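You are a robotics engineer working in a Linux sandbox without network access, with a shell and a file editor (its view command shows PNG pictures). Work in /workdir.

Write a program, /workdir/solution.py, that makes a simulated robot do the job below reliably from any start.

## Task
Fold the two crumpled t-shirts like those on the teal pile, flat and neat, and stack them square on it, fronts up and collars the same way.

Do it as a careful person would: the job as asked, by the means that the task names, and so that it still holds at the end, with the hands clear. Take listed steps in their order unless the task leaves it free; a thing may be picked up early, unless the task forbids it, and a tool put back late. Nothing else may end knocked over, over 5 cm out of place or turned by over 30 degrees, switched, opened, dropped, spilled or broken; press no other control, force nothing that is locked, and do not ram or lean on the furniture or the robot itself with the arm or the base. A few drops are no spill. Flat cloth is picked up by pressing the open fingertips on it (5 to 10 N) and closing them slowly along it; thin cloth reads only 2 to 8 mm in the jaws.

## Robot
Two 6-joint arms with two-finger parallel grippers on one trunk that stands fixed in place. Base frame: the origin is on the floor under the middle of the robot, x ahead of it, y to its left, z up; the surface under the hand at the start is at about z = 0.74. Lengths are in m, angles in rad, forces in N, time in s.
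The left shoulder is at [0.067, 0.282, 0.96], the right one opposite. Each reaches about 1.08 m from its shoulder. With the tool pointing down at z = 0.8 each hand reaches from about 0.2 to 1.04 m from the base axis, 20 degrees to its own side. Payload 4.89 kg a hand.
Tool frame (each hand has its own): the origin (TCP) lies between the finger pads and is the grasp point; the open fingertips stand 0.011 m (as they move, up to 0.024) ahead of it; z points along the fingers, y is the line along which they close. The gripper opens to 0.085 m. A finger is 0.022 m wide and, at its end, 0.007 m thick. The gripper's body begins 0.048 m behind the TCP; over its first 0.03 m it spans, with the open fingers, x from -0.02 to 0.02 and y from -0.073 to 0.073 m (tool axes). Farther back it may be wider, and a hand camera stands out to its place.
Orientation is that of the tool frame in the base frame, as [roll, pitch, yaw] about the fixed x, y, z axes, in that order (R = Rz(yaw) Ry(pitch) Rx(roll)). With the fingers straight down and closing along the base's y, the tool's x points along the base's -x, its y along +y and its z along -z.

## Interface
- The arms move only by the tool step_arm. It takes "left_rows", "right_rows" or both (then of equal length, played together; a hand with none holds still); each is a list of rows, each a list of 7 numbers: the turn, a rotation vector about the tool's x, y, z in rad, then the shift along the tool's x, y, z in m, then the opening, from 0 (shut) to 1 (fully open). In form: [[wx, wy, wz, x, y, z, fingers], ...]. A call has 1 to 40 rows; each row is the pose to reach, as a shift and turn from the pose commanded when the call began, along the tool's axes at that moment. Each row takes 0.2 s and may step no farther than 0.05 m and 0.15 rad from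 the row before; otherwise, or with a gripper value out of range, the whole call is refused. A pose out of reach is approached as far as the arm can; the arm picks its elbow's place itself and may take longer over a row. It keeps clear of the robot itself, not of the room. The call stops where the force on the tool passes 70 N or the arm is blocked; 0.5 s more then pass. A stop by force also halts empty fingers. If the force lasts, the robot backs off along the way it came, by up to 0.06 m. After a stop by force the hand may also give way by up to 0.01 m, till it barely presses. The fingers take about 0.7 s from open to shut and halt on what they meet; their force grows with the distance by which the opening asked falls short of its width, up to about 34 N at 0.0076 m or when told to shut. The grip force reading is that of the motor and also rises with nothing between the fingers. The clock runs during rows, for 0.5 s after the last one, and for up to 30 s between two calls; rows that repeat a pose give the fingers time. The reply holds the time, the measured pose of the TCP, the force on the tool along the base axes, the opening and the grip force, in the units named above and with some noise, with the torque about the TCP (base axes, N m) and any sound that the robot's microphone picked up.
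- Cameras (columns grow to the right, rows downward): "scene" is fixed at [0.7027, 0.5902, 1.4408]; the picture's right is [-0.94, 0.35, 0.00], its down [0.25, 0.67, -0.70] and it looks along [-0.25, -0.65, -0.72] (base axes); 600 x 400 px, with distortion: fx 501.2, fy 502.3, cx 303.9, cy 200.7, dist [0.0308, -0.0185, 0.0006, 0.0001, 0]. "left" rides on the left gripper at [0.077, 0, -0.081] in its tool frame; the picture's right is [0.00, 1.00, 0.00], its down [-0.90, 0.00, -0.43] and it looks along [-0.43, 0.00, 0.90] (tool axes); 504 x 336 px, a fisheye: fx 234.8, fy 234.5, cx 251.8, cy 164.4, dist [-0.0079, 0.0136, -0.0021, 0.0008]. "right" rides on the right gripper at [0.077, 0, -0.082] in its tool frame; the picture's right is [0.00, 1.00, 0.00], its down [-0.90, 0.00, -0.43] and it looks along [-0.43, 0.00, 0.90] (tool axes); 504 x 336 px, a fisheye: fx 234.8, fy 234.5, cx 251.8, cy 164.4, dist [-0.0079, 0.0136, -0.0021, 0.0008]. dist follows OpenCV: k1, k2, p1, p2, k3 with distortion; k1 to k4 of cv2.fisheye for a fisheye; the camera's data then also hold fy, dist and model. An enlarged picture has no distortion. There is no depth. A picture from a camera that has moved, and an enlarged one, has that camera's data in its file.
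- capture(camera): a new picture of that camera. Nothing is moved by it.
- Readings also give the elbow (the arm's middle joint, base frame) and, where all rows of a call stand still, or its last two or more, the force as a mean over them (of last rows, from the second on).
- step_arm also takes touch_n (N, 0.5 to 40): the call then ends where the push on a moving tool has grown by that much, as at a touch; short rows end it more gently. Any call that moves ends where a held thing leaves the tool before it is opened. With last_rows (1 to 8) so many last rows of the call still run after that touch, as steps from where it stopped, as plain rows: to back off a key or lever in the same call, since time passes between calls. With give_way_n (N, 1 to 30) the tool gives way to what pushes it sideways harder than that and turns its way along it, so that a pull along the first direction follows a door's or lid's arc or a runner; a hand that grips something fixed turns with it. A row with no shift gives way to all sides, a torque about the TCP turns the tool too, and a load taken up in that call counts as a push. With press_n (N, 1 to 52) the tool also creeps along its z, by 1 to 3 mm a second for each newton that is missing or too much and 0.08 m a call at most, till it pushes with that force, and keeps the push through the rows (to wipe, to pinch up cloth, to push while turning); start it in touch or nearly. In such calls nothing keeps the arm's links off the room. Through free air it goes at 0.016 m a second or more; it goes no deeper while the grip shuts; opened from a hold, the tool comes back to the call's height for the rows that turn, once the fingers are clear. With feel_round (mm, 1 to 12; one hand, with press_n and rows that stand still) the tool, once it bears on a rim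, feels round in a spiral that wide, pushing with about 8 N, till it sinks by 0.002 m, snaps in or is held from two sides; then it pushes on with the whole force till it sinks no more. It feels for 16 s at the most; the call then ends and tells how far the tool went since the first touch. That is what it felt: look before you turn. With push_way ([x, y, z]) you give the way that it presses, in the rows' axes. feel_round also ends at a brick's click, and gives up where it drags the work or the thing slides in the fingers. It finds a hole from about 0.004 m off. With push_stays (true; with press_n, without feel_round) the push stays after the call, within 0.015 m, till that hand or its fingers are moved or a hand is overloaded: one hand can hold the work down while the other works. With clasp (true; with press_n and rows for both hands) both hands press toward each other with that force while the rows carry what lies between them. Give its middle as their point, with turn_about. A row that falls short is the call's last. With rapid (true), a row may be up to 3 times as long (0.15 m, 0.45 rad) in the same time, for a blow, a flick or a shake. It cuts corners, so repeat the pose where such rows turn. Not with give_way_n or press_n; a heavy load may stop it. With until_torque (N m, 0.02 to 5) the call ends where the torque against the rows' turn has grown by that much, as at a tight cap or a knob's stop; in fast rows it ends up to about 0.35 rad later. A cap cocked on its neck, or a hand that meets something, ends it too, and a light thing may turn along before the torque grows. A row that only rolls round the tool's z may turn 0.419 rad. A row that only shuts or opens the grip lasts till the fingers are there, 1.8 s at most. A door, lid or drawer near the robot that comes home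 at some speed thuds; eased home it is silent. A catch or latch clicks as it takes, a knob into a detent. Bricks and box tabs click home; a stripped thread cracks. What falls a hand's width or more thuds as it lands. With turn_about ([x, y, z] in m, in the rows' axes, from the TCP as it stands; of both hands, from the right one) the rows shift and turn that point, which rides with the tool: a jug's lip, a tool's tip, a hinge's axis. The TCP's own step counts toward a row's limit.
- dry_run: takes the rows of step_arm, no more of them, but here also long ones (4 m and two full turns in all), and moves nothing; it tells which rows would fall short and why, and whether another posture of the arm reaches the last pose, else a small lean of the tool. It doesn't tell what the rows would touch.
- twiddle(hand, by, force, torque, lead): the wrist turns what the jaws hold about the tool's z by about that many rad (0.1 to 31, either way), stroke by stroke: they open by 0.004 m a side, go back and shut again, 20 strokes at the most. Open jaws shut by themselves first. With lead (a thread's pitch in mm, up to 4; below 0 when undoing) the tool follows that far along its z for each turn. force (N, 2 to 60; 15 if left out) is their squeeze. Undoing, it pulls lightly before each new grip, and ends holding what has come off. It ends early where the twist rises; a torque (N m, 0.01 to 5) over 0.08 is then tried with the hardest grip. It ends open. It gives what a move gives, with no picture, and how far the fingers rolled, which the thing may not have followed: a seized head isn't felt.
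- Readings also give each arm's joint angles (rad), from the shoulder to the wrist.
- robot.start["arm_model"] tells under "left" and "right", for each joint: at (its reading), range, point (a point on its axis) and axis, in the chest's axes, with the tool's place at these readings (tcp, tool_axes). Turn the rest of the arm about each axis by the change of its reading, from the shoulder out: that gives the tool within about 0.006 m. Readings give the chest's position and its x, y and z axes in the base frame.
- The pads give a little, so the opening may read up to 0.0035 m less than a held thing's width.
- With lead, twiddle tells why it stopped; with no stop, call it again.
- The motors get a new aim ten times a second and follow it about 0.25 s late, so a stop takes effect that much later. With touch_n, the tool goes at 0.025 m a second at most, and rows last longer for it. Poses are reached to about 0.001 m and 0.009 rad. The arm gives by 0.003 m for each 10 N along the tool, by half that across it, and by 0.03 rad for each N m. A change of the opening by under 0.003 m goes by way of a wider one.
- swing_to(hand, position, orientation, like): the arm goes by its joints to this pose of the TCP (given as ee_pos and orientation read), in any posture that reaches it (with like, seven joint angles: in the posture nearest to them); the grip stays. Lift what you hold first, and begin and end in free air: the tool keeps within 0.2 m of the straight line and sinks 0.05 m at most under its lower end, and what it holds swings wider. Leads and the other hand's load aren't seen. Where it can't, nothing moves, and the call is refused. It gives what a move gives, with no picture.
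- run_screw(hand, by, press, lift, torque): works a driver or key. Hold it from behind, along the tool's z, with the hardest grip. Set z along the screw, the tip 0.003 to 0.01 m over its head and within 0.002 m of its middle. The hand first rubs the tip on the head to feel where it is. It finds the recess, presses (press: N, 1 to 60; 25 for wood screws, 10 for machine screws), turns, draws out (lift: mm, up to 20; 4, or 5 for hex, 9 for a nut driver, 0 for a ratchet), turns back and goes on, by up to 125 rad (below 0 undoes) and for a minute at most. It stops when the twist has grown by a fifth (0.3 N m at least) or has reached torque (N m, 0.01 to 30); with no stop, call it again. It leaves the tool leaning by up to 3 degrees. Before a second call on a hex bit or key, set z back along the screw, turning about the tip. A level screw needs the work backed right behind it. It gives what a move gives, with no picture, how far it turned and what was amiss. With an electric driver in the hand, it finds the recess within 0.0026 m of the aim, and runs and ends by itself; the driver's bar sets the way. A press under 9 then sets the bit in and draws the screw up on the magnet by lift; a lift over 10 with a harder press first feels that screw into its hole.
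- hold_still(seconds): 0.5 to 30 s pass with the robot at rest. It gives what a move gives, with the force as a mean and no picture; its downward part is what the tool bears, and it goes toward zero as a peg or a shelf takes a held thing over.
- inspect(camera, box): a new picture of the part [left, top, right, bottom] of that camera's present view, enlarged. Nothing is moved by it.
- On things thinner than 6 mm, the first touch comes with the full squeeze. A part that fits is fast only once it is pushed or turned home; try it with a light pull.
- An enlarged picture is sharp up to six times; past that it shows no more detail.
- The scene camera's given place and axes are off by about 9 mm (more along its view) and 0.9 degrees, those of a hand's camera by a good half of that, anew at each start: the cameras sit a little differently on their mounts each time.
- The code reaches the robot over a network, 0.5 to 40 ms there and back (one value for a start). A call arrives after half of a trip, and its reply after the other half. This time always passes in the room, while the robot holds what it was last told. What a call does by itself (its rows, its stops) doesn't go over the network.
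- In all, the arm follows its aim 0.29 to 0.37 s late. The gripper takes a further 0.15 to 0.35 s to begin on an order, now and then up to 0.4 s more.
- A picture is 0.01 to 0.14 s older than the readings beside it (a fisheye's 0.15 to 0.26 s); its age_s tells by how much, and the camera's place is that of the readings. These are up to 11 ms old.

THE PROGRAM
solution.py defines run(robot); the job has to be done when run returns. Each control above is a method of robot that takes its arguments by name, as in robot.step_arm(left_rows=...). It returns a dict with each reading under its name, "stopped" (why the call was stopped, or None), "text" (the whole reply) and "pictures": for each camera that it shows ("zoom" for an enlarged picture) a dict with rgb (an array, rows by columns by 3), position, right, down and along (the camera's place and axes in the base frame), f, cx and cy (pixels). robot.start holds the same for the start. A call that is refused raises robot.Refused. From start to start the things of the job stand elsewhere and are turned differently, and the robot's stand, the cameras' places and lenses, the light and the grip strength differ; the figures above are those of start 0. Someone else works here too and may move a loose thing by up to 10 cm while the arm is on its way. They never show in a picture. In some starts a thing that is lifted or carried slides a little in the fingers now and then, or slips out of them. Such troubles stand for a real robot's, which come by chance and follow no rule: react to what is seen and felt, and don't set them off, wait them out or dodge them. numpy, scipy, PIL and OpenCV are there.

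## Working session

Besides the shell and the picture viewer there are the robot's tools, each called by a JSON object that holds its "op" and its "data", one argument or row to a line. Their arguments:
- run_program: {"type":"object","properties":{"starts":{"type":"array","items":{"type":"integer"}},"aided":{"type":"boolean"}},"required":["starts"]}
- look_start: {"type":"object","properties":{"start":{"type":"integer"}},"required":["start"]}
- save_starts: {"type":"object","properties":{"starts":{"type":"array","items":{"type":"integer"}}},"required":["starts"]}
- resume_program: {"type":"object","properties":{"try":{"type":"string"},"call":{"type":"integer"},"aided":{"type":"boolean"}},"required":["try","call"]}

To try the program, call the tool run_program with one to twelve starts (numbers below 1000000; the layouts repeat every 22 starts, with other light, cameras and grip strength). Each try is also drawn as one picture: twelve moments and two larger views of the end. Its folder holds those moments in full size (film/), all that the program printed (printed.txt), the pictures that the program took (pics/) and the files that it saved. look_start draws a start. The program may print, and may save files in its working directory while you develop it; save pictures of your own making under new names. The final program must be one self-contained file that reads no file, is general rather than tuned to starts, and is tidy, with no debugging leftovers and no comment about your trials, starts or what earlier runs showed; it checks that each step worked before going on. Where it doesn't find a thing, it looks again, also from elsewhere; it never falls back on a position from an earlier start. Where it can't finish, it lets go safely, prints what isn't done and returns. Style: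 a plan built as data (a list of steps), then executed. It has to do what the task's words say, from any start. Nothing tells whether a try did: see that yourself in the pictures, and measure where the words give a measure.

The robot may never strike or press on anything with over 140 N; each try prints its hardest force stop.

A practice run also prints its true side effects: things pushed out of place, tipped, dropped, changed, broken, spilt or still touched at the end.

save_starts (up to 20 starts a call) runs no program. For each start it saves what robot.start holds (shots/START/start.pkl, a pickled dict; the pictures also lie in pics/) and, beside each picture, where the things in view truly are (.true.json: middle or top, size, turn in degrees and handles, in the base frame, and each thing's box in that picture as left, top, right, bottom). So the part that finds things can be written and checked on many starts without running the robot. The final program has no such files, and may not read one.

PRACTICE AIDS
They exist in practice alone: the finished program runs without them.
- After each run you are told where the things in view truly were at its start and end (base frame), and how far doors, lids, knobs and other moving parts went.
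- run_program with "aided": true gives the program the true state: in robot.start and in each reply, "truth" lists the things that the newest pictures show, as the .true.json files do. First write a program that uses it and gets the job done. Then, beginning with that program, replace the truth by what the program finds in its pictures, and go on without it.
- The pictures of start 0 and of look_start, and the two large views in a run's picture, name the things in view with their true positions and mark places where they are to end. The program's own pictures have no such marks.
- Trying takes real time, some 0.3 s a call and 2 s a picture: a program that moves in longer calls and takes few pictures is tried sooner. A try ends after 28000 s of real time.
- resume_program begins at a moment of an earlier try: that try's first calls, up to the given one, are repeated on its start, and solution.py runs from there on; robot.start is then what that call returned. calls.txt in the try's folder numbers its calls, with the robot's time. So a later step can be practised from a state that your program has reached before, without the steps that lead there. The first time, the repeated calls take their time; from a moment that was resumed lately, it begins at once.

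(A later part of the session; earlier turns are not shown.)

```bash
cd /workdir; cat dev/p2_eyes.py dev/p2b_shirt.py
```

```text
# ---------------------------------------------------------------- pictures

MAP_X, MAP_Y, MAP_SIZE, PIXEL = 1.3, 1.1, (600, 1050), 0.002  # the top view: its far left corner, rows and columns


def to_world(pixels):
    pixels = np.asarray(pixels, float)
    return np.stack([MAP_X - pixels[..., 1] * PIXEL, MAP_Y - pixels[..., 0] * PIXEL], -1)


def to_map(xy):
    xy = np.asarray(xy, float)
    return np.stack([(MAP_Y - xy[..., 1]) / PIXEL, (MAP_X - xy[..., 0]) / PIXEL], -1)


def blur(image, sigma):
    return cv2.GaussianBlur(image.astype(np.float32), (0, 0), sigma)


def morph(mask, operation, size):
    kernel = cv2.getStructuringElement(cv2.MORPH_ELLIPSE, (size, size))
    return cv2.morphologyEx(mask.astype(np.uint8), operation, kernel) > 0


class View:
    """A hand camera's picture; mount is the shift and turn by which the camera sits off its given place."""

    def __init__(self, hand, picture, mount=np.zeros(6)):
        self.hand, self.picture, self.rgb = hand, picture, np.ascontiguousarray(picture["rgb"])
        given = Rotation.from_matrix(np.array([picture[k] for k in ("right", "down", "along")]).T).as_matrix()
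        self.origin = np.asarray(picture["position"], float) + given @ mount[:3]
        self.axes = given @ Rotation.from_rotvec(mount[3:]).as_matrix()
        self._grids = {}

    def project(self, points):
        q = (points - self.origin) @ self.axes
        r = np.hypot(q[..., 0], q[..., 1]) + 1e-12
        angle = np.arctan2(r, q[..., 2])
        scale = angle * np.polyval([*self.picture["dist"][::-1], 1], angle * angle) / r
        return (self.picture["cx"] + self.picture["f"] * q[..., 0] * scale,
                self.picture["cy"] + self.picture["fy"] * q[..., 1] * scale)

    def from_above(self, image, height=0.0):
        """The image laid on the level plane that high over the table."""
        if height not in self._grids:
            xy = to_world(np.stack(np.meshgrid(np.arange(MAP_SIZE[1]), np.arange(MAP_SIZE[0])), -1))
            u, v = self.project(np.dstack([xy, np.full(MAP_SIZE, TABLE_Z + height)]))
            self._grids[height] = u.astype(np.float32), v.astype(np.float32)
        return cv2.remap(image, *self._grids[height], cv2.INTER_LINEAR)

    def clear(self, height=0.0):
        """The part of the top view that neither the lens's rim nor the open fingers hide."""
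        v, u = np.mgrid[:self.rgb.shape[0], :self.rgb.shape[1]]
        u, v = np.abs(u - self.picture["cx"]) / self.picture["f"], (v - self.picture["cy"]) / self.picture["f"]
        free = (np.hypot(u, v) < 1.04) & (v < 0.56) & ~((v > 0.13) & (u > 0.29) & (u < 0.5 + 1.2 * v))
        return self.from_above(free.astype(np.float32), height) > 0.99

    def balanced(self):
        """The picture with the table's colour as white."""
        rgb = self.rgb.astype(np.float32) + 2
        top = rgb.max(2)
        pale = (top >= np.percentile(top, 55)) & (rgb.min(2) > 0.5 * top)
        return rgb / np.median(rgb[pale], 0)

    def cloth(self, colour, height=0.004):
        """The top view's mask of cloth of that colour, without its print."""
        r, g, b = cv2.split(self.from_above(self.balanced(), height) + 0.01)
        if colour == "orange":
            mask = (r > 1.33 * g) & (r > 1.75 * b)
        elif colour == "green":
            mask = (g > 1.12 * r) & (g > 1.38 * b)
        else:
            mask = (g > 1.4 * r) & (b > 1.35 * r)
        return morph(mask & (np.maximum(r, g) > 0.08), cv2.MORPH_OPEN, 3)


def find_mounts(views):
    """How each hand's camera sits: the mounts with which the rays to the same spots of cloth meet best."""
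    height = 0.035
    origins, axes = np.array([v.origin for v in views]), np.array([v.axes for v in views])
    owner = np.array([HANDS.index(v.hand) for v in views])
    mounts = np.zeros((2, 6))
    for loss in ("soft_l1", "cauchy"):
        placed = [View(v.hand, v.picture, mounts[k]) for v, k in zip(views, owner)]
        textures = [_texture(v, height) for v in placed]
        pairs, rays = [], []
        for i, j in zip(*np.tril_indices(len(views), -1)):
            if dist(origins[i], origins[j]) < 0.45:
                spots = _track(textures[i], textures[j])
                pairs += [(i, j)] * len(spots[0])
                rays.append(np.stack([(np.c_[to_world(s), np.full(len(s), TABLE_Z + height)] - placed[k].origin)
                                      @ placed[k].axes for s, k in zip(spots, (i, j))], 1))
        if len(pairs) < 40:
            break
        pairs, rays = np.array(pairs), np.concatenate(rays)

        def gaps(flat):
            m = flat.reshape(2, 6)
            turned = axes @ Rotation.from_rotvec(m[owner, 3:]).as_matrix()
            shifted = origins + np.einsum("nij,nj->ni", axes, m[owner, :3])
            lines = np.einsum("nkij,nkj->nki", turned[pairs], rays)
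            normal = np.cross(lines[:, 0], lines[:, 1])
            gap = ((shifted[pairs[:, 0]] - shifted[pairs[:, 1]]) * normal).sum(1) / np.linalg.norm(normal, axis=1)
            return np.r_[gap / 0.001, (m / np.repeat([0.005, 0.008], 3)).ravel()]

        mounts = least_squares(gaps, mounts.ravel(), loss=loss, x_scale=0.005).x.reshape(2, 6)
    return dict(zip(HANDS, mounts))


def _texture(view, height):
    rgb = view.from_above(view.balanced(), height) + 0.04
    coloured = morph(rgb.max(2) > 1.7 * rgb.min(2), cv2.MORPH_OPEN, 5)
    coloured = morph(morph(coloured, cv2.MORPH_CLOSE, 31), cv2.MORPH_DILATE, 7)
    grey = np.log(rgb.mean(2))
    return (np.clip(128 + 200 * (grey - blur(grey, 8)), 0, 255).astype(np.uint8),
            coloured & morph(view.clear(height), cv2.MORPH_ERODE, 15))


def _track(first, second):
    spots = cv2.goodFeaturesToTrack(first[0], 150, 0.02, 6, mask=(first[1] & second[1]).astype(np.uint8), blockSize=7)
    if spots is None:
        return np.zeros((0, 2)), np.zeros((0, 2))
    there, found, error = cv2.calcOpticalFlowPyrLK(first[0], second[0], spots, None, winSize=(17, 17))
    back, refound, _ = cv2.calcOpticalFlowPyrLK(second[0], first[0], there, None, winSize=(17, 17))
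    good = ((found & refound) > 0)[:, 0] & (np.linalg.norm(back - spots, axis=2)[:, 0] < 0.4) & (error[:, 0] < 22)
    return spots[good, 0], there[good, 0]


class Shape:
    """The outline of a piece of cloth on the table."""

    def __init__(self, view, colour, contour, height):
        self.view, self.colour, self.height = view, colour, height
        self.mask = cv2.drawContours(np.zeros(MAP_SIZE, np.uint8), [contour], -1, 1, -1) > 0
        self.outline = to_world(contour[:, 0])
        self.points = to_world(np.argwhere(self.mask)[:, ::-1])
        self.centre = self.points.mean(0)
        self.area = len(self.points) * PIXEL ** 2
        self.whole = bool(view.clear(height)[morph(self.mask, cv2.MORPH_DILATE, 5)].all())
        outer, inner = (cv2.distanceTransform(m.astype(np.uint8), cv2.DIST_L2, 0) for m in (~self.mask, self.mask))
        self._distance = blur(np.where(self.mask, 0.5 - inner, outer - 0.5), 0.8) * PIXEL

    def outside(self, xy):
        """How far these points lie outside the outline; below zero within it."""
        pixels = to_map(xy)
        return map_coordinates(self._distance, [pixels[..., 1].ravel(), pixels[..., 0].ravel()], float, 1,
                               mode="nearest").reshape(pixels.shape[:-1])

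    def covers(self, xy):
        return self.outside(xy) < 0

    def tip(self, way):
        """The outermost point in that direction, and the way from it into the cloth."""
        out = self.outline @ way
        point = self.outline[out > out.max() - 0.003].mean(0)
        return point, self.inward(point)

    def inward(self, point, radius=0.045):
        return unit(self.points[np.linalg.norm(self.points - point, axis=1) < radius].mean(0) - point)

    def ends(self):
        """The two points farthest apart."""
        hull = self.outline[cv2.convexHull(self.outline.astype(np.float32), returnPoints=False)[:, 0]]
        apart = np.linalg.norm(hull[:, None] - hull, axis=2)
        i, j = np.unravel_index(apart.argmax(), apart.shape)
        return hull[i], hull[j]


def find_shape(view, colour, table=None, height=0.004):
    """The largest piece of cloth of that colour (on the table, once that is known), or None."""
    mask = view.cloth(colour, height)
    if table is not None:
        xy = to_world(np.stack(np.meshgrid(np.arange(MAP_SIZE[1]), np.arange(MAP_SIZE[0])), -1))
        mask &= table.holds(xy, -0.06)
    contours = cv2.findContours(morph(mask, cv2.MORPH_CLOSE, 5).astype(np.uint8), cv2.RETR_EXTERNAL,
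                                cv2.CHAIN_APPROX_NONE)[0]
    largest = max(contours, key=cv2.contourArea, default=None)
    if largest is None or cv2.contourArea(largest) * PIXEL ** 2 < 0.006:
        return None
    return Shape(view, colour, largest, height)


class Table:
    """The table's near, far and left edge, found as long straight lines round the things that lie on it."""

    def __init__(self, views, things):
        greys = np.array([np.where(morph(v.clear(), cv2.MORPH_ERODE, 9),
                                   np.log(blur(v.from_above(v.balanced()).mean(2), 1.2) + 0.03), np.nan)
                          for v in views])
        low, high = np.min(things, 0), np.max(things, 0)
        self.near = self._edge(greys, 0, low[0] - 0.42, low[0] - 0.06, low[1] + 0.15, high[1] + 0.3, True)
        self.far = self._edge(greys, 0, max(high[0] + 0.06, self.near + 0.5), self.near + 0.95,
                              low[1], high[1] + 0.3, False)
        self.left = self._edge(greys, 1, high[1] + 0.2, min(high[1] + 0.9, MAP_Y - 0.02),
                               self.near + 0.03, self.near + 0.4, False)

    @staticmethod
    def _edge(greys, axis, start, end, side0, side1, last):
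        greys = greys if axis == 0 else greys.transpose(0, 2, 1)
        along, across = (MAP_X, MAP_Y) if axis == 0 else (MAP_Y, MAP_X)
        band = greys[:, :, int((across - side1) / PIXEL):int((across - side0) / PIXEL)]
        steps = np.ma.masked_invalid(band[:, 4:] - band[:, :-4]).transpose(1, 0, 2).reshape(band.shape[1] - 4, -1)
        strength = np.abs(np.ma.median(steps, axis=1).filled(0)) * (steps.count(1) > 60)
        places = along - (np.arange(len(strength)) + 2) * PIXEL
        strength[(places < start) | (places > end)] = 0
        strong = np.flatnonzero(strength >= min(0.5 * strength.max(), 0.15))
        first = strong[0] if last else strong[-1]
        window = np.arange(max(first - 5, 0), min(first + 6, len(strength)))
        return float(places[window[strength[window].argmax()]])

    def holds(self, xy, margin=0.0):
        xy = np.asarray(xy)
        return (xy[..., 0] > self.near + margin) & (xy[..., 0] < self.far - margin) & (xy[..., 1] < self.left - margin)


# ---------------------------------------------------------------- the shirt

# Half of a flat shirt's outline: across from the middle, and up from the line between the collar's tips.
NECK = np.array([(0.0, -0.012), (0.03, -0.009), (0.049, 0.0), (0.056, -0.007)])
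SHOULDER, CUFF_TOP, CUFF_LOW = np.array([0.135, -0.047]), np.array([0.235, -0.128]), np.array([0.175, -0.192])
ARMPIT, HALF_WIDTH, LENGTH = np.array([0.152, -0.182]), 0.151, 0.424
HALF_FOLDED, FOLDED_LENGTH, PILE_HEIGHT, THICKNESS = 0.09, 0.222, 0.042, 0.024  # those of the shirts on the pile
FIRST_FOLD = 0.206  # below the collar; the pinch that lifts the folded shirt draws its fold on to FOLDED_LENGTH


def both_sides(points):
    points = np.asarray(points, float)
    return np.vstack([points[::-1] * (-1, 1), points])


def grid(across, up, spacing=0.01):
    return np.stack(np.meshgrid(np.arange(*across, spacing), np.arange(*up, spacing)), -1).reshape(-1, 2)


class Frame:
    """A shirt's own axes on the table: the origin between the collar's tips, up from the hem to the collar."""

    def __init__(self, origin, up, misfit=0.0):
        self.origin, self.up, self.misfit = np.asarray(origin, float), unit(up), misfit
        self.across = perp(self.up)

    def world(self, own):
        return self.origin + np.asarray(own, float) @ np.array([self.across, self.up])

    def own(self, xy):
        return (np.asarray(xy) - self.origin) @ np.array([self.across, self.up]).T


def fit_frame(shape, line, frame, softness=0.003):
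    """Shifts and turns the frame till the line, given in it, lies on the outline."""
    def gaps(pose):
        return shape.outside(Frame(pose[:2], direction(pose[2])).world(line))

    best = least_squares(gaps, [*frame.origin, heading(frame.up)], loss="soft_l1", f_scale=softness,
                         x_scale=[0.01, 0.01, 3], max_nfev=30)
    return Frame(best.x[:2], direction(best.x[2]), float(np.sqrt(np.mean(best.fun ** 2))))


def find_collars(shape):
    """Frames in which the outline runs like a neck between two shoulders, the best first."""
    ring = polyline(np.vstack([shape.outline, shape.outline[:1]]), 0.004)
    chord = np.roll(ring, -14, 0) - np.roll(ring, 14, 0)
    middles = (np.roll(ring, -14, 0) + np.roll(ring, 14, 0)) / 2
    chest = grid((-0.09, 0.091), (-0.17, -0.04), 0.02)
    found = []
    for droop in (-0.008, 0.005, 0.02):
        line = polyline(both_sides([*NECK, SHOULDER - (0.005, droop)]), 0.005)
        rough = []
        for middle, along in zip(middles, chord):
            for frame in (Frame(middle, way * perp(along)) for way in (1, -1)):
                if shape.covers(frame.world([(0, -0.08), (0, 0.03)])).tolist() == [True, False]:
                    frame.misfit = shape.outside(frame.world(line)).std()
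                    rough.append(frame)
        for frame in _apart(rough)[:3]:
            frame = fit_frame(shape, line, frame)
            notch = shape.outside(frame.world(both_sides(NECK[:3])))
            frame.misfit += 0.02 * (1 - shape.covers(frame.world(chest)).mean()) + 0.5 * np.abs(notch).mean()
            found.append(frame)
    return _apart(found)


def _apart(frames):
    kept = []
    for frame in sorted(frames, key=lambda f: f.misfit):
        if all(dist(frame.origin, other.origin) > 0.03 for other in kept):
            kept.append(frame)
    return kept


def front_up(shape, frame):
    """Whether the pale print shows on the chest."""
    chest = to_map(frame.world(grid((-0.06, 0.061), (-0.22, -0.07), PIXEL))).round().astype(int)
    chest = np.clip(chest, 0, np.array(MAP_SIZE[::-1]) - 1)
    pale = morph(shape.mask, cv2.MORPH_ERODE, 5) & ~shape.view.cloth(shape.colour, shape.height) \
        & (shape.view.from_above(shape.view.balanced(), shape.height).min(2) > 0.35)
    return pale[chest[:, 1], chest[:, 0]].sum() * PIXEL ** 2 > 0.00035


def edge_along(shape, start, way, most=0.3):
    """Where a walk from start, inside the cloth, leaves it."""
    steps = start + np.arange(0, most, 0.001)[:, None] * way
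    return steps[np.argmax(np.r_[shape.outside(steps)[:-1] > 0, True])]


def straight_edges(shape, shortest, longest):
    """Straight stretches of the outline between two outer corners: their ends, and the way into the cloth."""
    ring = polyline(np.vstack([shape.outline, shape.outline[:1]]), 0.003)[:-1]
    bulge = np.array([shape.covers(p + 0.02 * direction(np.arange(0, 360, 10)).T).mean() for p in ring])
    bulge = (np.roll(bulge, 1) + 2 * bulge + np.roll(bulge, -1)) / 4
    corners = [i for i in range(len(ring)) if bulge[i] < 0.37 and bulge[i] <= np.roll(bulge, 6 - i)[:13].min()]
    edges = []
    for i in corners:
        for j in corners:
            run = np.roll(ring, -i, 0)[:(j - i) % len(ring) + 1]
            if shortest < dist(ring[i], ring[j]) < longest and len(run) * 0.003 < 1.25 * dist(ring[i], ring[j]):
                inward = perp(unit(ring[j] - ring[i]))
                inward *= 1 if shape.covers(run[len(run) // 2] + 0.01 * inward) else -1
                if np.ptp(run[8:-8] @ inward) < 0.016:
                    edges.append((run, inward))
    return edges


def stitching(shape, run, inward):
    """How much darker than the cloth beside it a line just inside that edge is."""
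    depths = np.arange(0.004, 0.0241, 0.001)
    edge = run[10:-10]
    edge = cv2.blur(edge, (1, 7), borderType=cv2.BORDER_REFLECT)[3:-3]
    points = edge[:, None] + depths[:, None] * inward
    u, v = shape.view.project(np.dstack([points, np.full(points.shape[:2], TABLE_Z + shape.height)]))
    grey = np.log(map_coordinates(shape.view.rgb[..., :2].mean(2) + 3.0, [v, u], order=3, mode="nearest"))
    dip = np.median(np.minimum(grey[:, :-10], grey[:, 10:]) - grey[:, 5:-5], 0)
    return float(dip.max())


def find_hem(shape):
    """The frame that a hem in the outline gives, and its two corners; None without one."""
    edges = straight_edges(shape, 0.27, 0.33)
    if not edges:
        return None
    run, inward = max(edges, key=lambda edge: stitching(shape, *edge))
    return fit_frame(shape, body_line(), Frame((run[0] + run[-1]) / 2 + LENGTH * inward, inward)), (run[0], run[-1])


def body_line(left=HALF_WIDTH, right=HALF_WIDTH, top=0.22, length=LENGTH):
    """The lower edge, and the sides up to top; they are that far from the middle."""
    sides = [polyline([(u, -top), (u, 0.02 - length)]) for u in (left, -right)]
    return np.vstack([*sides, polyline([(left - 0.02, -length), (0.02 - right, -length)])])


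def folded_line():
    """The outline of a shirt on the pile."""
    top = polyline(both_sides([*NECK, (HALF_FOLDED, -0.035)]))
    return np.vstack([top, body_line(HALF_FOLDED, HALF_FOLDED, 0.035, FOLDED_LENGTH)])


def fit_folded(shape, ups):
    """The frame of a folded shirt whose collar points about one of these ways (degrees)."""
    starts = [Frame(shape.centre + 0.53 * FOLDED_LENGTH * direction(up), direction(up)) for up in ups]
    return min((fit_frame(shape, folded_line(), start) for start in starts), key=lambda frame: frame.misfit)


def beyond_folded(frame, xy):
    """How far these points lie outside the box of the folded shirt in that frame."""
    return (np.abs(frame.own(xy) + (0, FOLDED_LENGTH / 2)) - (HALF_FOLDED, FOLDED_LENGTH / 2)).max(-1)


def sleeve_cover(shape, frame, side):
    """How much of that sleeve's place is covered."""
    corners = np.array([SHOULDER, CUFF_TOP, CUFF_LOW, ARMPIT], np.float32)
    around = grid((0.15, 0.24), (-0.2, -0.04), 0.005)
    inside = [p for p in around if cv2.pointPolygonTest(corners, p.tolist(), False) > 0]
    return float(shape.covers(frame.world(np.array(inside) * (side, 1))).mean())
```

```bash
cd /workdir; cat dev/p3_cell.py
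```

```text
# ---------------------------------------------------------------- looking, pinching, laying down

CAMERA_IN_TOOL, CAMERA_TILT = np.array([0.077, 0.0, -0.081 - TIP]), 25.5
SURVEY_POSES = [((0.55, 0.30, 1.2), (0, -8, 0)), ((0.62, 0.22, 1.03), (-80, -20, 0)), ((0.46, 0.25, 0.98), (0, 20, 0)),
                ((0.62, 0.33, 1.1), (60, -30, 0)), ((0.59, 0.32, 1.08), (0, -20, -30))]  # the left hand's; mirrored
COLOURS = ("green", "orange")
HELD = 0.0015  # the jaws read more than this with cloth in them
TIME_LIMIT = 1200
SIDE_BY_SIDE = {"left": -90, "right": 90}  # the yaws with which the hands get nearest to each other


class Pinch:
    """A place to pinch: the fingers close along `across` from that width, while the hand shifts by sweep."""

    def __init__(self, xy, inward, across, width, sweep, height=0.0):
        self.xy, self.inward, self.across, self.width, self.sweep = xy, inward, across, width, sweep
        self.height = height

    @property
    def end(self):
        return self.xy + self.sweep

    def deeper(self):
        return Pinch(self.xy + 0.009 * self.inward, self.inward, self.across, self.width + 0.004, self.sweep,
                     self.height)


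def corner_pinch(point, inward, inset=0.022, height=0.0):
    """Gathers a ridge that runs into the corner."""
    across = perp(inward)
    return Pinch(point + inset * inward - 0.005 * across, inward, across, 0.042, 0.01 * across, height)


def edge_pinch(point, inward, depth=0.026, gap=0.008, height=0.0):
    """One finger stays on the cloth, that far from its edge; the other sweeps the edge up to it."""
    width = depth + gap
    return Pinch(point + (depth - width / 2) * inward, inward, inward, width, width / 2 * inward, height)


def by_side(pinches):
    return dict(zip(HANDS, sorted(pinches, key=lambda p: -p.xy[1])))


def abreast(hands, centre, across, width, height, **angles):
    """Aims for one hand at centre or for both, width apart; across leads from the right hand to the left."""
    return {h: Aim(over(centre + SIDE[h] * width / 2 * across, height), **{k: a[h] for k, a in angles.items()})
            for h in hands}


class Cell:
    """The robot at the table: what it knows of it, and the moves that all steps share."""

    def __init__(self, robot):
        self.robot, self.arms = robot, Arms(robot)
        self.mounts = {h: np.zeros(6) for h in HANDS}
        self.table = self.pile = self.middle = self.last_look = None
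        self.places = {}  # by colour
        self.stacked = []  # the colour and frame of each shirt that has been laid on the pile

    def check_time(self):
        if self.arms.reading["time"] > TIME_LIMIT:
            raise OutOfTime

    def capture(self, hand):
        return View(hand, self.robot.capture(camera=hand)["pictures"][hand], self.mounts[hand])

    def survey(self):
        """Finds the cameras' mounts, the pile, the shirts and the table, and picks the middle of the work."""
        self.mounts = {h: np.zeros(6) for h in HANDS}
        views = [View(h, self.robot.start["pictures"][h]) for h in HANDS]
        for shift in ((0, 0, 0), (0.1, 0.2, 0.05), (-0.1, 0.1, 0.1)):
            for place, (yaw, pitch, roll) in SURVEY_POSES:
                self.arms.move({h: Aim(np.add(place, shift) * (1, SIDE[h], 1), SIDE[h] * yaw, pitch, SIDE[h] * roll,
                                       JAWS) for h in HANDS}, hold=2)
                views += [self.capture(h) for h in HANDS]
            mounts = find_mounts(views[-12:])
            placed = [View(v.hand, v.picture, mounts[v.hand]) for v in views[-10:]]
            found = {c: [s for s in (find_shape(v, c, None, 0.03) for v in placed[:6]) if s]
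                     for c in ("teal", *COLOURS)}
            if all(found.values()):
                break
        else:
            raise Setback("the pile and the two shirts are not all to be seen")
        best = {c: max(shapes, key=lambda s: (s.whole, -dist(s.centre, s.view.origin[:2])))
                for c, shapes in found.items()}
        self.mounts, self.places = mounts, {c: shape.centre for c, shape in best.items()}
        self.table = table = Table(placed, list(self.places.values()))
        self.pile = fit_folded(best["teal"], range(0, 360, 45))
        self.middle = np.array([np.clip(0.56, table.near + 0.25, table.far - 0.3),
                                np.clip(0.0, self.places["teal"][1] + 0.43, table.left - 0.58)])
        self.note("survey", self.places, vars(self.table), self.middle)

    def top(self):
        """The pile's height."""
        return PILE_HEIGHT + THICKNESS * len(self.stacked)

    def free(self, xy):
        """Whether these points are on the table and clear of the pile."""
        return self.table.holds(xy, 0.008) & (beyond_folded(self.pile, xy) > 0.045)

    def can_pinch(self, pinches):
        return workable({h: p.xy for h, p in pinches.items()}) and all(self.free(p.xy) for p in pinches.values())

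    def resting(self, hand):
        y = self.middle[1] + SIDE[hand] * 0.42 if self.table else SIDE[hand] * 0.42
        return Aim((0.45, y, 1.1), 0, 0, 0)

    def alone(self, hand, aim):
        """A leg for that hand, with the other one out of its way."""
        return {hand: aim, OTHER[hand]: self.resting(OTHER[hand])}

    @staticmethod
    def viewpoint(hand, xy, height):
        """From that high, as nearly straight above xy as the hand reaches."""
        for back in np.arange(0.0, 0.6, 0.03):
            origin = over(xy - back * unit(xy - ARM_BASE[hand]), height)
            pitch = np.degrees(np.arctan2(xy[0] - origin[0], height)) + 13 - CAMERA_TILT
            place = origin - pointing_down(0, pitch) @ CAMERA_IN_TOOL
            if out_of_reach(hand, place, pointing_down(0, pitch)) <= 0:
                break
        return Aim(place, 0, pitch, 0, JAWS)

    def look(self, colour, height=0.56, level=0.004):
        """The outline of that shirt, at that level; looks again, also from elsewhere, till all of it is in view."""
        if self.last_look and self.last_look[:3] == (colour, level, self.arms.reading["time"]):
            return self.last_look[3]
        spots = [self.places[colour]] + [self.middle + [0.08, y] for y in (0.0, 0.4, -0.4)]
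        shape = None
        for attempt in range(6):
            xy = shape.centre if shape else spots[attempt % len(spots)]
            eye = handiest(xy)
            self.arms.move(self.alone(eye, self.viewpoint(eye, xy, height + 0.04 * min(attempt, 3))), hold=2)
            shape = find_shape(self.capture(eye), colour, self.table, level)
            if shape and (shape.whole or attempt >= 2):
                self.places[colour] = shape.centre
                self.last_look = colour, level, self.arms.reading["time"], shape
                self.note("look", shape)
                return shape
        raise Setback(f"the {colour} shirt is not to be seen")

    def trailing(self, hands, way, degrees):
        """The rolls with which the fingertips trail behind hands that go that way."""
        return {h: -degrees * float(way @ direction(self.arms.yaw(h) + 90)) for h in hands}

    def pinch(self, pinches, wishes=None):
        """Presses the open fingertips on the cloth and closes them along it; an empty hand tries again farther in.

        Each hand takes the yaw nearer to its wish. Gives the places that the hands hold."""
        arms, pinches = self.arms, dict(pinches)
        if not workable({h: p.xy for h, p in pinches.items()}):
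            raise Setback("a place to pinch is out of reach")
        first = {h: self.resting(h) for h in HANDS}
        for h, p in pinches.items():
            wish = wishes[h] if wishes else arm_plane(h, p.xy)[0]
            yaw = wish + wrap(heading(p.across) - 90 - wish, 180)
            first[h] = Aim(over(p.xy, p.height + 0.11), yaw, level_pitch(h, over(p.xy, p.height), yaw), 0, p.width)
        floor = {h: p.height + 0.011 * abs(np.sin(np.radians(first[h].angles[1]))) for h, p in pinches.items()}
        empty = dict(pinches)
        for force in (7, 9, 10):
            arms.move(first, {"step": 0.06, **{h: Aim(over(p.xy, floor[h] + 0.015)) for h, p in empty.items()}},
                      {h: Aim(over(p.xy, floor[h] + 0.004)) for h, p in empty.items()}, hold=1)
            self.note("over", {h: (p.xy.round(3), arms.angles[h].round()) for h, p in empty.items()})
            if any(dist(arms.place(h), over(p.xy, floor[h])) > 0.03 for h, p in empty.items()):
                raise Setback("a hand did not get to the cloth")
            arms.move({"rows": 3, **{h: Aim(over(p.xy, floor[h] + 0.002)) for h, p in empty.items()}},
                      {"rows": 5, **{h: Aim(over(p.end, floor[h] + 0.005), width=0.0) for h, p in empty.items()}},
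                      step=SLOW, hold=2, press_n=force)
            self.note("pinched")
            empty = {h: p.deeper() for h, p in empty.items() if arms.opening(h) < HELD}
            if not empty:
                return {h: p.end for h, p in pinches.items()}
            pinches.update(empty)
            first = {"rows": 4, **{h: Aim(over(p.xy, floor[h] + 0.035), width=p.width) for h, p in empty.items()}}
        raise Setback(f"the {' and the '.join(empty)} hand got no cloth")

    def holding(self):
        return [h for h in HANDS if self.arms.width[h] == 0 and self.arms.opening(h) >= HELD]

    def carry(self, *legs, **options):
        """A move with cloth in the hands that it names."""
        stopped = self.arms.move(*legs, **options)
        self.note("carried")
        if any(h in leg and h not in self.holding() for leg in legs for h in HANDS):
            raise Setback("the cloth has slipped from a hand")
        if stopped and "touch_n" not in options:
            raise Setback(stopped)

    def let_go(self, hands, width=0.042, away=(0, 0)):
        """Opens the hands and lifts them off the cloth, aslant toward away."""
        arms = self.arms
        away = np.r_[away, 0.0]
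        arms.move({"rows": 2, **{h: Aim(arms.place(h) + (0, 0, 0.004), width=width) for h in hands}},
                  {"rows": 2, **{h: Aim() for h in hands}},
                  {"rows": 2, **{h: Aim(arms.place(h) + away + (0, 0, 0.025)) for h in hands}},
                  {"step": BRISK, **{h: Aim(arms.place(h) + 1.5 * away + (0, 0, 0.11)) for h in hands}})

    def empty_hands(self):
        """Puts down over the middle what hangs from the hands, and opens them."""
        arms, self.last_look = self.arms, None
        high = [h for h in self.holding() if arms.place(h)[2] > TABLE_Z + 0.04]
        if high:
            idle = {h: self.resting(h) for h in HANDS if h not in high}
            arms.move({**idle, **{h: Aim(over(arms.place(h), 0.45)) for h in high}},
                      abreast(high, self.middle + 0.1 * X, Y, 0.25, 0.45),
                      abreast(high, self.middle - 0.1 * X, Y, 0.25, 0.04), step=BRISK)
        low = [h for h in HANDS if arms.width[h] == 0 or arms.place(h)[2] < TABLE_Z + 0.1]
        if low:
            self.let_go(low)

    def lay_line(self, hand):
        """Lets the shirt hang from one hand and draws it out along the table; gives the way that it was drawn."""
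        way = SIDE[hand] * Y
        start, end = self.middle - 0.2 * way, self.middle + 0.23 * way
        here = self.arms.place(hand)[:2]
        past_pile = beyond_folded(self.pile, here) < 0.06
        self.carry({hand: Aim(over(here, 0.5) if past_pile else over((here + start) / 2, 0.38))},
                   {hand: Aim(over(start - 0.05 * way, 0.55), arm_plane(hand, self.middle)[0], 0)},
                   {"rows": 2, hand: Aim()}, {"step": BRISK, hand: Aim(over(start, 0.44))},
                   {"step": BRISK, hand: Aim(over(end - 0.05 * way, 0.045))},
                   {"step": SLOW, hand: Aim(over(end, 0.016))}, step=0.12)
        self.let_go([hand])
        return way

    def spread(self, pinches, most, drop, way, span, tilt):
        """Hangs the shirt from both hands, pulls it taut (no wider than most) and lays it down, drawing it that way.

        drop is its length below the hands; span is where, along way, they begin and end."""
        arms = self.arms
        swing = wrap(90 - heading(pinches["left"].xy - pinches["right"].xy))
        held = self.pinch(pinches, {h: -SIDE[h] * 40 - swing / 2 for h in HANDS})
        line, width = unit(held["left"] - held["right"]), dist(*held.values()) - 0.01
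        self.carry(abreast(HANDS, sum(held.values()) / 2, line, width, 0.18),
                   abreast(HANDS, self.middle, Y, width, drop + 0.06, yaw={h: arms.yaw(h) + swing for h in HANDS},
                           pitch=dict.fromkeys(HANDS, 0)), step=0.11)
        self.carry(abreast(HANDS, self.middle, Y, max(most, width + 0.004), drop + 0.06), step=SLOW, touch_n=2.2)
        width = dist(arms.place("left"), arms.place("right")) - 0.006
        start, end = (self.middle + s * way for s in span)
        self.carry(abreast(HANDS, start, Y, width, drop + 0.025), {"rows": 2, "left": Aim()},
                   {"step": 0.07, **abreast(HANDS, end - 0.04 * way, Y, width, 0.036,
                                            roll=self.trailing(HANDS, way, tilt))},
                   {"step": SLOW, **abreast(HANDS, end, Y, width, 0.012)}, step=BRISK)
        self.let_go(HANDS, *((0.03, 0.03 * way) if tilt else ()))

    def fold(self, pinches, point, way, wishes, level, rise):
        """Carries the pinched places to their mirror images, that high, in the line through point across way."""
        held = self.pinch(pinches, wishes)
        radii = {h: (point - xy) @ way for h, xy in held.items()}
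        rolls = self.trailing(held, way, 30)
        shares = np.linspace(0, 1, 3 + int(np.pi * max(radii.values()) / 0.04))[1:]
        self.carry(*[{h: Aim(over(held[h] + r * (1 - np.cos(np.pi * s)) * way,
                                  rise * r * np.sin(np.pi * s) + level * s + 0.004 * (1 - s)),
                             roll=rolls[h] * max(0, 2 * s - 1)) for h, r in radii.items()} for s in shares], step=SLOW)
        self.note("laid")
        self.let_go(held, 0.024, 0.02 * way)
```

```bash
cd /workdir; cat dev/p4_steps.py; cat dev/dbg.py
```

```text
# ---------------------------------------------------------------- working a shirt open

class Shirt:
    """One of the two shirts: its frame once it lies flat, and the moves that have been tried to get it so."""

    def __init__(self):
        self.colour = self.frame = self.drawn = None
        self.moves = []

    def since_line(self):
        return self.moves[len(self.moves) - (self.moves[::-1] + ["line"]).index("line"):]


def flatten(cell, shirt):
    """Takes the best hold that the outline offers, again and again, till the shirt lies flat on its front."""
    while True:
        shape = cell.look(shirt.colour)
        hem = find_hem(shape) if shape.area > 0.06 else None
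        collar = next(iter(find_collars(shape)), None) if shape.area > 0.06 else None
        cell.note("see", shirt, shape, hem, collar)
        if hem and collar and lies_flat(cell, shape, hem[0], collar, shirt.moves.count("shoulders")):
            shirt.frame, shirt.moves = hem[0], []
            return
        cell.check_time()
        drawn, shirt.drawn = shirt.drawn, None
        holds = good_holds(shirt, shape, hem, collar, drawn is not None)
        name, lay = next(((name, lay) for name, lay in holds if cell.can_pinch(lay[0])), ("line", None))
        shirt.moves.append(name)
        cell.note("move", name)
        if lay:
            cell.spread(*lay)
        else:
            shirt.drawn = draw_out(cell, shirt, shape, drawn)
        cell.places[shirt.colour] = cell.middle


def lies_flat(cell, shape, frame, collar, tries):
    """Whether the shirt is ready to be folded; many tries make it less strict."""
    slack = np.clip((tries - 1) / 5, 0, 1)
    return (frame.misfit < 0.0045 + 0.002 * slack and collar.misfit < 0.004 + 0.002 * slack
            and dist(frame.origin, collar.origin) < 0.018 + 0.01 * slack
            and min(sleeve_cover(shape, frame, side) for side in (1, -1)) > 0.75 - 0.3 * slack
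            and abs(wrap(heading(frame.up), 180)) < 15 and not front_up(shape, frame)
            and all(cell.can_pinch(side_pinches(shape, frame, side)) for side in (1, -1)))


def good_holds(shirt, shape, hem, collar, drawn):
    """The two-handed holds worth trying, the best first, each with the arguments of Cell.spread."""
    recent = shirt.since_line()
    if len(recent) >= 7:
        return
    wide = (0.155, 0.14, 0.165)[shirt.moves.count("shoulders") % 3]
    if hem:
        tops = [hem[0].own(edge_along(shape, hem[0].world((u, -0.2)), hem[0].up))[1] for u in (-0.11, 0.11)]
        if min(tops) > -0.065 and recent[-3:] != ["shoulders"] * 3:
            yield from by_shoulders(shape, hem[0], wide)
        if recent[-2:] != ["hem"] * 2:
            yield by_hem(shape, *hem)
    if collar and collar.misfit < (0.0047 if shape.area < 0.11 else 0.007) and recent[-3:] != ["shoulders"] * 3:
        yield from by_shoulders(shape, collar, wide)
    if drawn and shirt.moves.count("line") >= 2 and dist(*shape.ends()) > 0.42:
        yield "ends", (by_side([corner_pinch(*shape.tip(k * Y)) for k in (1, -1)]), 0.54, 0.36, -X, (-0.22, 0.19), 0)


def lay_way(pinches, body, face_up):
    """The way to draw so that the shirt lands on its front; body leads from the held edge into the cloth."""
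    body_near = perp(unit(pinches["left"].xy - pinches["right"].xy)) @ body > 0
    return -X if body_near == face_up else X


def by_shoulders(shape, frame, wide):
    """A hold at the two shoulders, at most that far from the middle, if both of them are there."""
    outs = [min(wide, abs(frame.own(edge_along(shape, frame.world((0, -0.105)), k * frame.across))[0]) - 0.025)
            for k in (1, -1)]
    if min(outs) > 0.1:
        pinches = by_side([edge_pinch(edge_along(shape, frame.world((k * out, -0.105)), frame.up), -frame.up, 0.028)
                           for k, out in zip((1, -1), outs)])
        below = np.mean([frame.own(p.xy)[1] for p in pinches.values()])
        way = lay_way(pinches, -frame.up, front_up(shape, frame))
        yield "shoulders", (pinches, sum(outs) + 0.05, LENGTH + 0.03 + below, way, (-0.22, LENGTH / 2 + below), 30)


def by_hem(shape, frame, corners):
    along = unit(corners[1] - corners[0])
    pinches = by_side([edge_pinch(edge_along(shape, corner + k * 0.024 * along + 0.03 * frame.up, -frame.up), frame.up)
                       for corner, k in zip(corners, (1, -1))])
    return "hem", (pinches, 2 * HALF_WIDTH, LENGTH, lay_way(pinches, frame.up, front_up(shape, frame)), (-0.2, 0.2), 30)


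def draw_out(cell, shirt, shape, drawn):
    """Takes the shirt by the point that hung lowest, or by one far out, and lays it down as a line."""
    if (beyond_folded(cell.pile, shape.points) < 0).mean() > 0.15:
        return cell.lay_line(take_from_pile(cell, shape))
    offsets = shape.outline - shape.centre
    if drawn is not None and shirt.moves.count("line") % 4:
        worth = -offsets @ drawn
    else:
        worth = np.abs(offsets[:, 0]) if shape.area > 0.045 else np.linalg.norm(offsets, axis=1)
    for point in shape.outline[np.argsort(-worth)][::3]:
        pinches = {handiest(point): corner_pinch(point, shape.inward(point))}
        if cell.can_pinch(pinches):
            return cell.lay_line(*cell.pinch(pinches))
    raise Setback("no edge of the shirt can be reached")


def take_from_pile(cell, shape):
    """Feels for the top of the shirt, well within its outline, and pinches it there; gives the hand."""
    shape = cell.look(shape.colour, 0.42, cell.top())
    xy = shape.points[shape.outside(shape.points).argmin()]
    hand = handiest(xy)
    cell.arms.move(cell.alone(hand, Aim(over(xy, cell.top() + 0.05), 0, 0, 0, 0.042)), step=BRISK)
    cell.arms.move({hand: Aim(over(xy, 0))}, step=SLOW, touch_n=2)
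    cell.pinch({hand: corner_pinch(xy, X, 0, cell.arms.place(hand)[2] - TABLE_Z)})
    return hand


# ---------------------------------------------------------------- the other steps

def look_around(cell, first, second):
    """The shirt nearer to the pile comes first."""
    cell.survey()
    first.colour, second.colour = sorted(COLOURS, key=lambda colour: cell.places[colour][1])


def put_aside(cell, shirt):
    """Takes the heap to the table's left end."""
    spot = np.array([cell.table.near + 0.3, cell.table.left - 0.14])
    heap = cell.look(shirt.colour, level=0.03).centre
    if heap[1] < spot[1] - 0.08:
        cell.arms.move(cell.alone("left", Aim(over(heap, 0.17), arm_plane("left", heap)[0], 0, 0, 0.042)),
                       {"step": SLOW, "left": Aim(over(heap, 0.025))}, {"left": Aim(width=0.0)})
        cell.carry(*[{"left": Aim(over(xy, height))} for xy, height in ((heap, 0.28), (spot, 0.28), (spot, 0.06))],
                   step=0.11)
        cell.let_go(["left"], 0.07)
        cell.places[shirt.colour] = spot


def expect_body(cell, shirt, folded):
    """The outline of the shirt, which has to lie flat with these sides folded in."""
    shape = cell.look(shirt.colour)
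    halves = [HALF_FOLDED if side in folded else HALF_WIDTH for side in (1, -1)]
    shirt.frame = fit_frame(shape, np.vstack([polyline(both_sides(NECK)), body_line(*halves)]), shirt.frame)
    across = shirt.frame.own(shape.outline)[:, 0]
    cell.note("body", shape, shirt.frame)
    if shirt.frame.misfit > 0.008 or any((side * across).max() > HALF_FOLDED + 0.022 for side in folded):
        raise Undone("the sides are not straight")
    return shape


def side_pinches(shape, frame, side):
    """At the cuff and at the hem's corner; the hand of that side takes the cuff."""
    out = side * frame.across
    cuff = shape.outline[np.argmax(np.where(frame.own(shape.outline)[:, 1] > -0.19, shape.outline @ out, -np.inf))]
    edge = frame.own(edge_along(shape, frame.world((0, -0.385)), out))[0]
    hem = frame.own(edge_along(shape, frame.world((side * 0.125, -0.3)), -frame.up))[1]
    own = "left" if out[1] > 0 else "right"
    return {own: edge_pinch(cuff - 0.006 * frame.up, -out, 0.03),
            OTHER[own]: edge_pinch(frame.world((edge, hem + 0.022)), -out, 0.024)}


def fold_side(cell, shirt, side, folded):
    shape, frame = expect_body(cell, shirt, folded), shirt.frame
    cell.fold(side_pinches(shape, frame, side), frame.world((side * (HALF_FOLDED - 0.002), 0)), -side * frame.across,
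              dict.fromkeys(HANDS, 0), 0.018, 0.8)


def fold_in_half(cell, shirt):
    """Lays the hem on the collar."""
    shape, frame = expect_body(cell, shirt, (1, -1)), shirt.frame
    hem = [edge_along(shape, frame.world((u, -0.2)), -frame.up) for u in (0.066, -0.066)]
    cell.fold(by_side([edge_pinch(point, frame.up, 0.028, height=0.003) for point in hem]),
              frame.world((0, -FIRST_FOLD)), frame.up, SIDE_BY_SIDE, 0.026, 0.7)
    cell.places[shirt.colour] = frame.world((0, -FIRST_FOLD / 2))


def expect_package(cell, shirt):
    """The outline of the shirt, which has to lie folded."""
    shape = cell.look(shirt.colour, 0.42, 0.014)
    start = Frame(shape.centre + 0.46 * FIRST_FOLD * shirt.frame.up, shirt.frame.up)
    shirt.frame = fit_frame(shape, body_line(HALF_FOLDED, HALF_FOLDED, 0.04, FIRST_FOLD), start)
    cell.note("package", shape, shirt.frame)
    width, length = np.ptp(shirt.frame.own(shape.outline), axis=0)
    if shirt.frame.misfit > 0.007 or width > 2 * HALF_FOLDED + 0.04 or not 0.19 < length < 0.27:
        raise Undone("the folded shirt is not square")
    return shape


def turn_fold_away(cell, shirt):
    """Spins the folded shirt under the open fingertips till its fold points the way of the pile's collars."""
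    arms = cell.arms
    shape = expect_package(cell, shirt)
    degrees = wrap(heading(-cell.pile.up) - heading(shirt.frame.up))
    if abs(degrees) < 25:
        return
    hand, spot = handiest(shape.centre), cell.middle - 0.03 * X
    yaw = arm_plane(hand, shape.centre)[0] - degrees / 2
    arms.move(cell.alone(hand, Aim(over(shape.centre, 0.11), yaw, 0, 0, 0.07)),
              {"step": SLOW, hand: Aim(over(shape.centre, 0.006))}, hold=1)
    arms.move({"rows": 3, hand: Aim()}, {hand: Aim(over(spot, 0.006), yaw + 1.05 * degrees)}, step=SLOW, hold=1,
              press_n=4)
    arms.move({"step": SLOW, hand: Aim(over(spot, 0.04))}, {hand: Aim(over(spot, 0.12))})
    shirt.frame, cell.places[shirt.colour] = Frame(spot, -cell.pile.up), spot


def find_pile(cell):
    """Sets the pile's frame by the shirt on top of it."""
    if cell.stacked:
        colour, before = cell.stacked[-1]
        now = fit_folded(cell.look(colour, 0.42, cell.top() - 0.006), [heading(before.up)])
        cell.stacked[-1] = colour, now
        cell.pile = Frame(now.world(before.own(cell.pile.origin)),
                          direction(heading(cell.pile.up) + heading(now.up) - heading(before.up)))
    else:
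        cell.pile = fit_folded(cell.look("teal", 0.42, cell.top() - 0.006), range(0, 360, 45))
    cell.note("pile", cell.pile.origin.round(3), round(heading(cell.pile.up), 1), round(cell.pile.misfit, 4))


def stack(cell, shirt):
    """Lifts the shirt by its fold and lays it on the pile, collar first, so that it turns front up."""
    shape, frame = expect_package(cell, shirt), shirt.frame
    find_pile(cell)
    pile, top, drop = cell.pile, cell.top(), FOLDED_LENGTH
    both = abs(heading(pile.up)) < 35 and lean_needed("left", over(pile.world((0.066, 0.02)), top + drop)) < 48
    pinches = [edge_pinch(edge_along(shape, frame.world((u, -0.12)), -frame.up), frame.up, 0.028, 0.012, 0.005)
               for u in ((0.066, -0.066) if both else (0,))]
    held = cell.pinch(by_side(pinches) if both else {"right": pinches[0]}, SIDE_BY_SIDE)
    centre, width = np.mean(list(held.values()), 0), 0.132 * both
    swing = wrap(heading(-pile.up) - heading(frame.up))
    room = pile.world((0, -drop))[0] - ARM_BASE["right"][0] - 0.23  # for the wrists, before the right arm's base
    rolls = cell.trailing(held, frame.up, np.degrees(np.arcsin(np.clip(room / TOOL_LINK, 0, 0.55))))
    cell.carry(*[abreast(held, centre + 0.9 * drop * (1 - np.cos(t)) * frame.up, -frame.across, width,
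                         0.01 + drop * np.sin(t)) for t in np.radians([15, 30, 45, 60, 75])],
               abreast(held, centre + 0.85 * drop * frame.up, -frame.across, width, top + drop + 0.07), step=SLOW)

    def above(up, height, **angles):
        return abreast(held, pile.world((0, up)), pile.across, width, top + height, **angles)

    crowded = both and clearance({h: aim.p for h, aim in above(-drop, 0).items()}) < 0.118
    cell.carry({"step": 0.06, **above(0.02, drop + 0.05, yaw={h: cell.arms.yaw(h) + swing for h in held},
                                      pitch=dict.fromkeys(held, 22 * crowded))},
               {"rows": 4, "right": Aim()}, step=SLOW)
    cell.places[shirt.colour] = pile.world((0, -drop / 2))
    cell.note("scene", "over pile")
    cell.carry(above(0.02, drop + 0.005), above(0.055 - drop, 0.045, roll=rolls), above(0.01 - drop, 0.028), step=0.03)
    cell.note("laid")
    cell.let_go(held, 0.036, -0.03 * pile.up)


def check_stack(cell, shirt):
    """The shirt has to lie folded, front up and square on the pile, and to cover what is under it."""
    shape = cell.look(shirt.colour, 0.42, cell.top() + THICKNESS - 0.006)
    frame = fit_folded(shape, [heading(cell.pile.up)])
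    shift = dist(shape.centre, cell.pile.world((0, -0.53 * FOLDED_LENGTH)))
    angle = wrap(heading(frame.up) - heading(cell.pile.up))
    overhang = beyond_folded(cell.pile, shape.outline).max()
    under = find_shape(shape.view, cell.stacked[-1][0] if cell.stacked else "teal", cell.table, cell.top())
    print(f"the {shirt.colour} shirt lies {1000 * shift:.0f} mm and {angle:.0f} degrees off the pile, "
          f"and juts out by {1000 * overhang:.0f} mm")
    cell.note("stack", shape, frame)
    if shift > 0.025 or abs(angle) > 12 or overhang > 0.04 or frame.misfit > 0.011 or not front_up(shape, frame) \
            or (under and under.area > 0.01):
        raise Undone("it does not lie neat and square on the pile")
    cell.stacked.append((shirt.colour, frame))


def clear_hands(cell):
    cell.empty_hands()
    cell.arms.move({h: cell.resting(h) for h in HANDS})


# ---------------------------------------------------------------- the plan

Step = namedtuple("Step", "name action arguments")


def make_plan():
    first, second = Shirt(), Shirt()
    plan = [Step("find the pile and the shirts", look_around, (first, second)),
            Step("put the second shirt aside", put_aside, (second,))]
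    for which, shirt in (("first", first), ("second", second)):
        plan += [Step(f"lay the {which} shirt flat", flatten, (shirt,)),
                 Step(f"fold one side of the {which} shirt", fold_side, (shirt, 1, ())),
                 Step(f"fold the other side of the {which} shirt", fold_side, (shirt, -1, (1,))),
                 Step(f"fold the {which} shirt in half", fold_in_half, (shirt,)),
                 Step(f"turn the {which} shirt to suit the pile", turn_fold_away, (shirt,)),
                 Step(f"lay the {which} shirt on the pile", stack, (shirt,)),
                 Step(f"check the {which} shirt on the pile", check_stack, (shirt,))]
    return plan


def run(robot):
    cell, plan, index, failures = Cell(robot), make_plan(), 0, 0
    try:
        while index < len(plan):
            step = plan[index]
            print(f"{cell.arms.reading['time']:.0f} s: {step.name}")
            try:
                step.action(cell, *step.arguments)
                index, failures = index + 1, 0
            except (Setback, robot.Refused) as why:
                print(f"setback: {why}")
                failures += 1
                cell.empty_hands()
                cell.check_time()
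                if isinstance(why, Undone) or failures >= 3:
                    index = max((i for i in range(index) if plan[i].action is flatten
                                 and plan[i].arguments[0] is step.arguments[0]), default=index)
                if failures >= 20:
                    break
    except OutOfTime:
        print("the time is up")
    clear_hands(cell)
    print("not done: " + "; ".join(step.name for step in plan[index:]) if index < len(plan) else "done")
import time, pickle, sys
T0 = time.time()
class Spy:
    def __init__(self, robot):
        self.__dict__.update(_r=robot, start=robot.start, Refused=robot.Refused, truth={}, calls=0)
    def __getattr__(self, k):
        f = getattr(self._r, k)
        def g(**kw):
            r = f(**kw); self.calls += 1
            if r.get("truth"): self.truth = {t["name"].split()[0]: t for t in r["truth"]}
            return r
        return g
CLOSE = ()
LOG = open("log.txt", "w")
_print = print
def print(*a, **k):
    _print(*a, file=LOG, flush=True)
    if "file" not in k and not a[0][0].isdigit(): _print(*a)
def dbg_note(self, what, *details):
    a = self.arms; head = f"[c{self.robot.calls} {a.reading['time']:.0f}s/{time.time()-T0:.0f}] {what}"
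    if what == "move": self.tag = details[0]
    if what == "see":
        shirt, s, hem, collar = details
        print(head, "collar", collar and round(collar.misfit, 4), "hem", hem and (round(hem[0].misfit, 4), [round(sleeve_cover(s, hem[0], k), 2) for k in (1, -1)], round(heading(hem[0].up)), collar and round(dist(collar.origin, hem[0].origin), 3), bool(front_up(s, hem[0]))), file=LOG)
    elif what in ("body", "package", "stack"):
        s, f = details; self.tag = ""
        e = lambda p, w: f.own(edge_along(s, f.world(p), w[0] * f.across + w[1] * f.up)).round(3).tolist()
        print(head, f.origin.round(3), round(heading(f.up), 1), round(f.misfit, 4), "low", [e((u, -0.15), (0, -1))[1] for u in (-0.07, 0, 0.07)],
              "sides", [[e((0, v), (k, 0))[0] for v in ((-0.05, -0.125, -0.2, -0.3, -0.4) if what == "body" else (-0.05, -0.12, -0.19))] for k in (1, -1)],
              "top", [e((u, -0.1), (0, 1))[1] for u in (-0.08, -0.049, 0, 0.049, 0.08)], file=LOG)
        if what == "stack": dbg_note(self, "scene", "stack")
    elif what == "look":
        s = details[0]; dbg_note.n = getattr(dbg_note, "n", 0) + 1
        im = s.view.from_above(s.view.rgb, s.height).copy()
        pickle.dump({k: v for k, v in vars(self).items() if k in ("mounts", "middle", "places")} | {"table": vars(self.table), "angles": a.angles, "pile": [self.pile.origin, self.pile.up]}, open(f"c{dbg_note.n:02d}.pkl", "wb"))
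        pickle.dump((s.view.hand, s.view.picture, self.mounts[s.view.hand], s.colour, self.robot.truth.get(s.colour), vars(self.table)), open(f"v{dbg_note.n:02d}.pkl", "wb"))
        im[np.rint(to_map(s.outline)[:, 1]).astype(int), np.rint(to_map(s.outline)[:, 0]).astype(int)] = (255, 0, 255)
        t = self.robot.truth.get(s.colour); txt = ""
        if t and "neck" in t:
            for lab, q in zip(["h0", "h1", "s0", "s1", "n"], t["own_corners"] + [t["neck"]]):
                u = tuple(int(v) for v in to_map(q[:2])); cv2.circle(im, u, 2, (0, 0, 255), -1); cv2.putText(im, lab, (u[0] + 4, u[1]), 0, 0.5, (0, 0, 160), 1)
            txt = f"open {t['lies_open']} top {t['top_z']}"
        u = np.clip(to_map(s.centre).astype(int), 160, (MAP_SIZE[1] - 160, MAP_SIZE[0] - 160))
        im = im[u[1] - 150:u[1] + 150, u[0] - 160:u[0] + 160].copy()
        cv2.putText(im, f"c{self.robot.calls} {getattr(self, 'tag', '')} {txt}", (2, 295), 0, 0.55, (200, 0, 0), 1)
        cv2.imwrite(f"o{dbg_note.n:02d}.png", im[:, :, ::-1])
        print(head, f"o{dbg_note.n:02d}", s.colour, s.centre.round(3), f"area {s.area:.4f} len {dist(*s.ends()):.3f}", s.whole, txt, t and t.get("own_corners"), t and t.get("neck"), file=LOG)
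    else:
        r = a.reading
        if what == "scene":
            dbg_note.k = getattr(dbg_note, "k", 0) + 1
            im = self.robot.capture(camera="scene")["pictures"]["scene"]["rgb"].copy()
            cv2.putText(im, f"c{self.robot.calls} {details}", (2, 390), 0, 0.6, (255, 0, 0), 2)
            cv2.imwrite(f"k{dbg_note.k:02d}.png", im[:, :, ::-1])
        print(head, *details, (r["stopped"] or "")[:70], *[f"|{h[0]} {np.round(a.place(h)-(0,0,TABLE_Z),3).tolist()} F{r[h+'_contact_force']} o{r[h+'_opening']}" for h in HANDS], file=LOG)
Cell.note = dbg_note
_run = run
def run(robot): _run(Spy(robot))
TIME_LIMIT = 430
```

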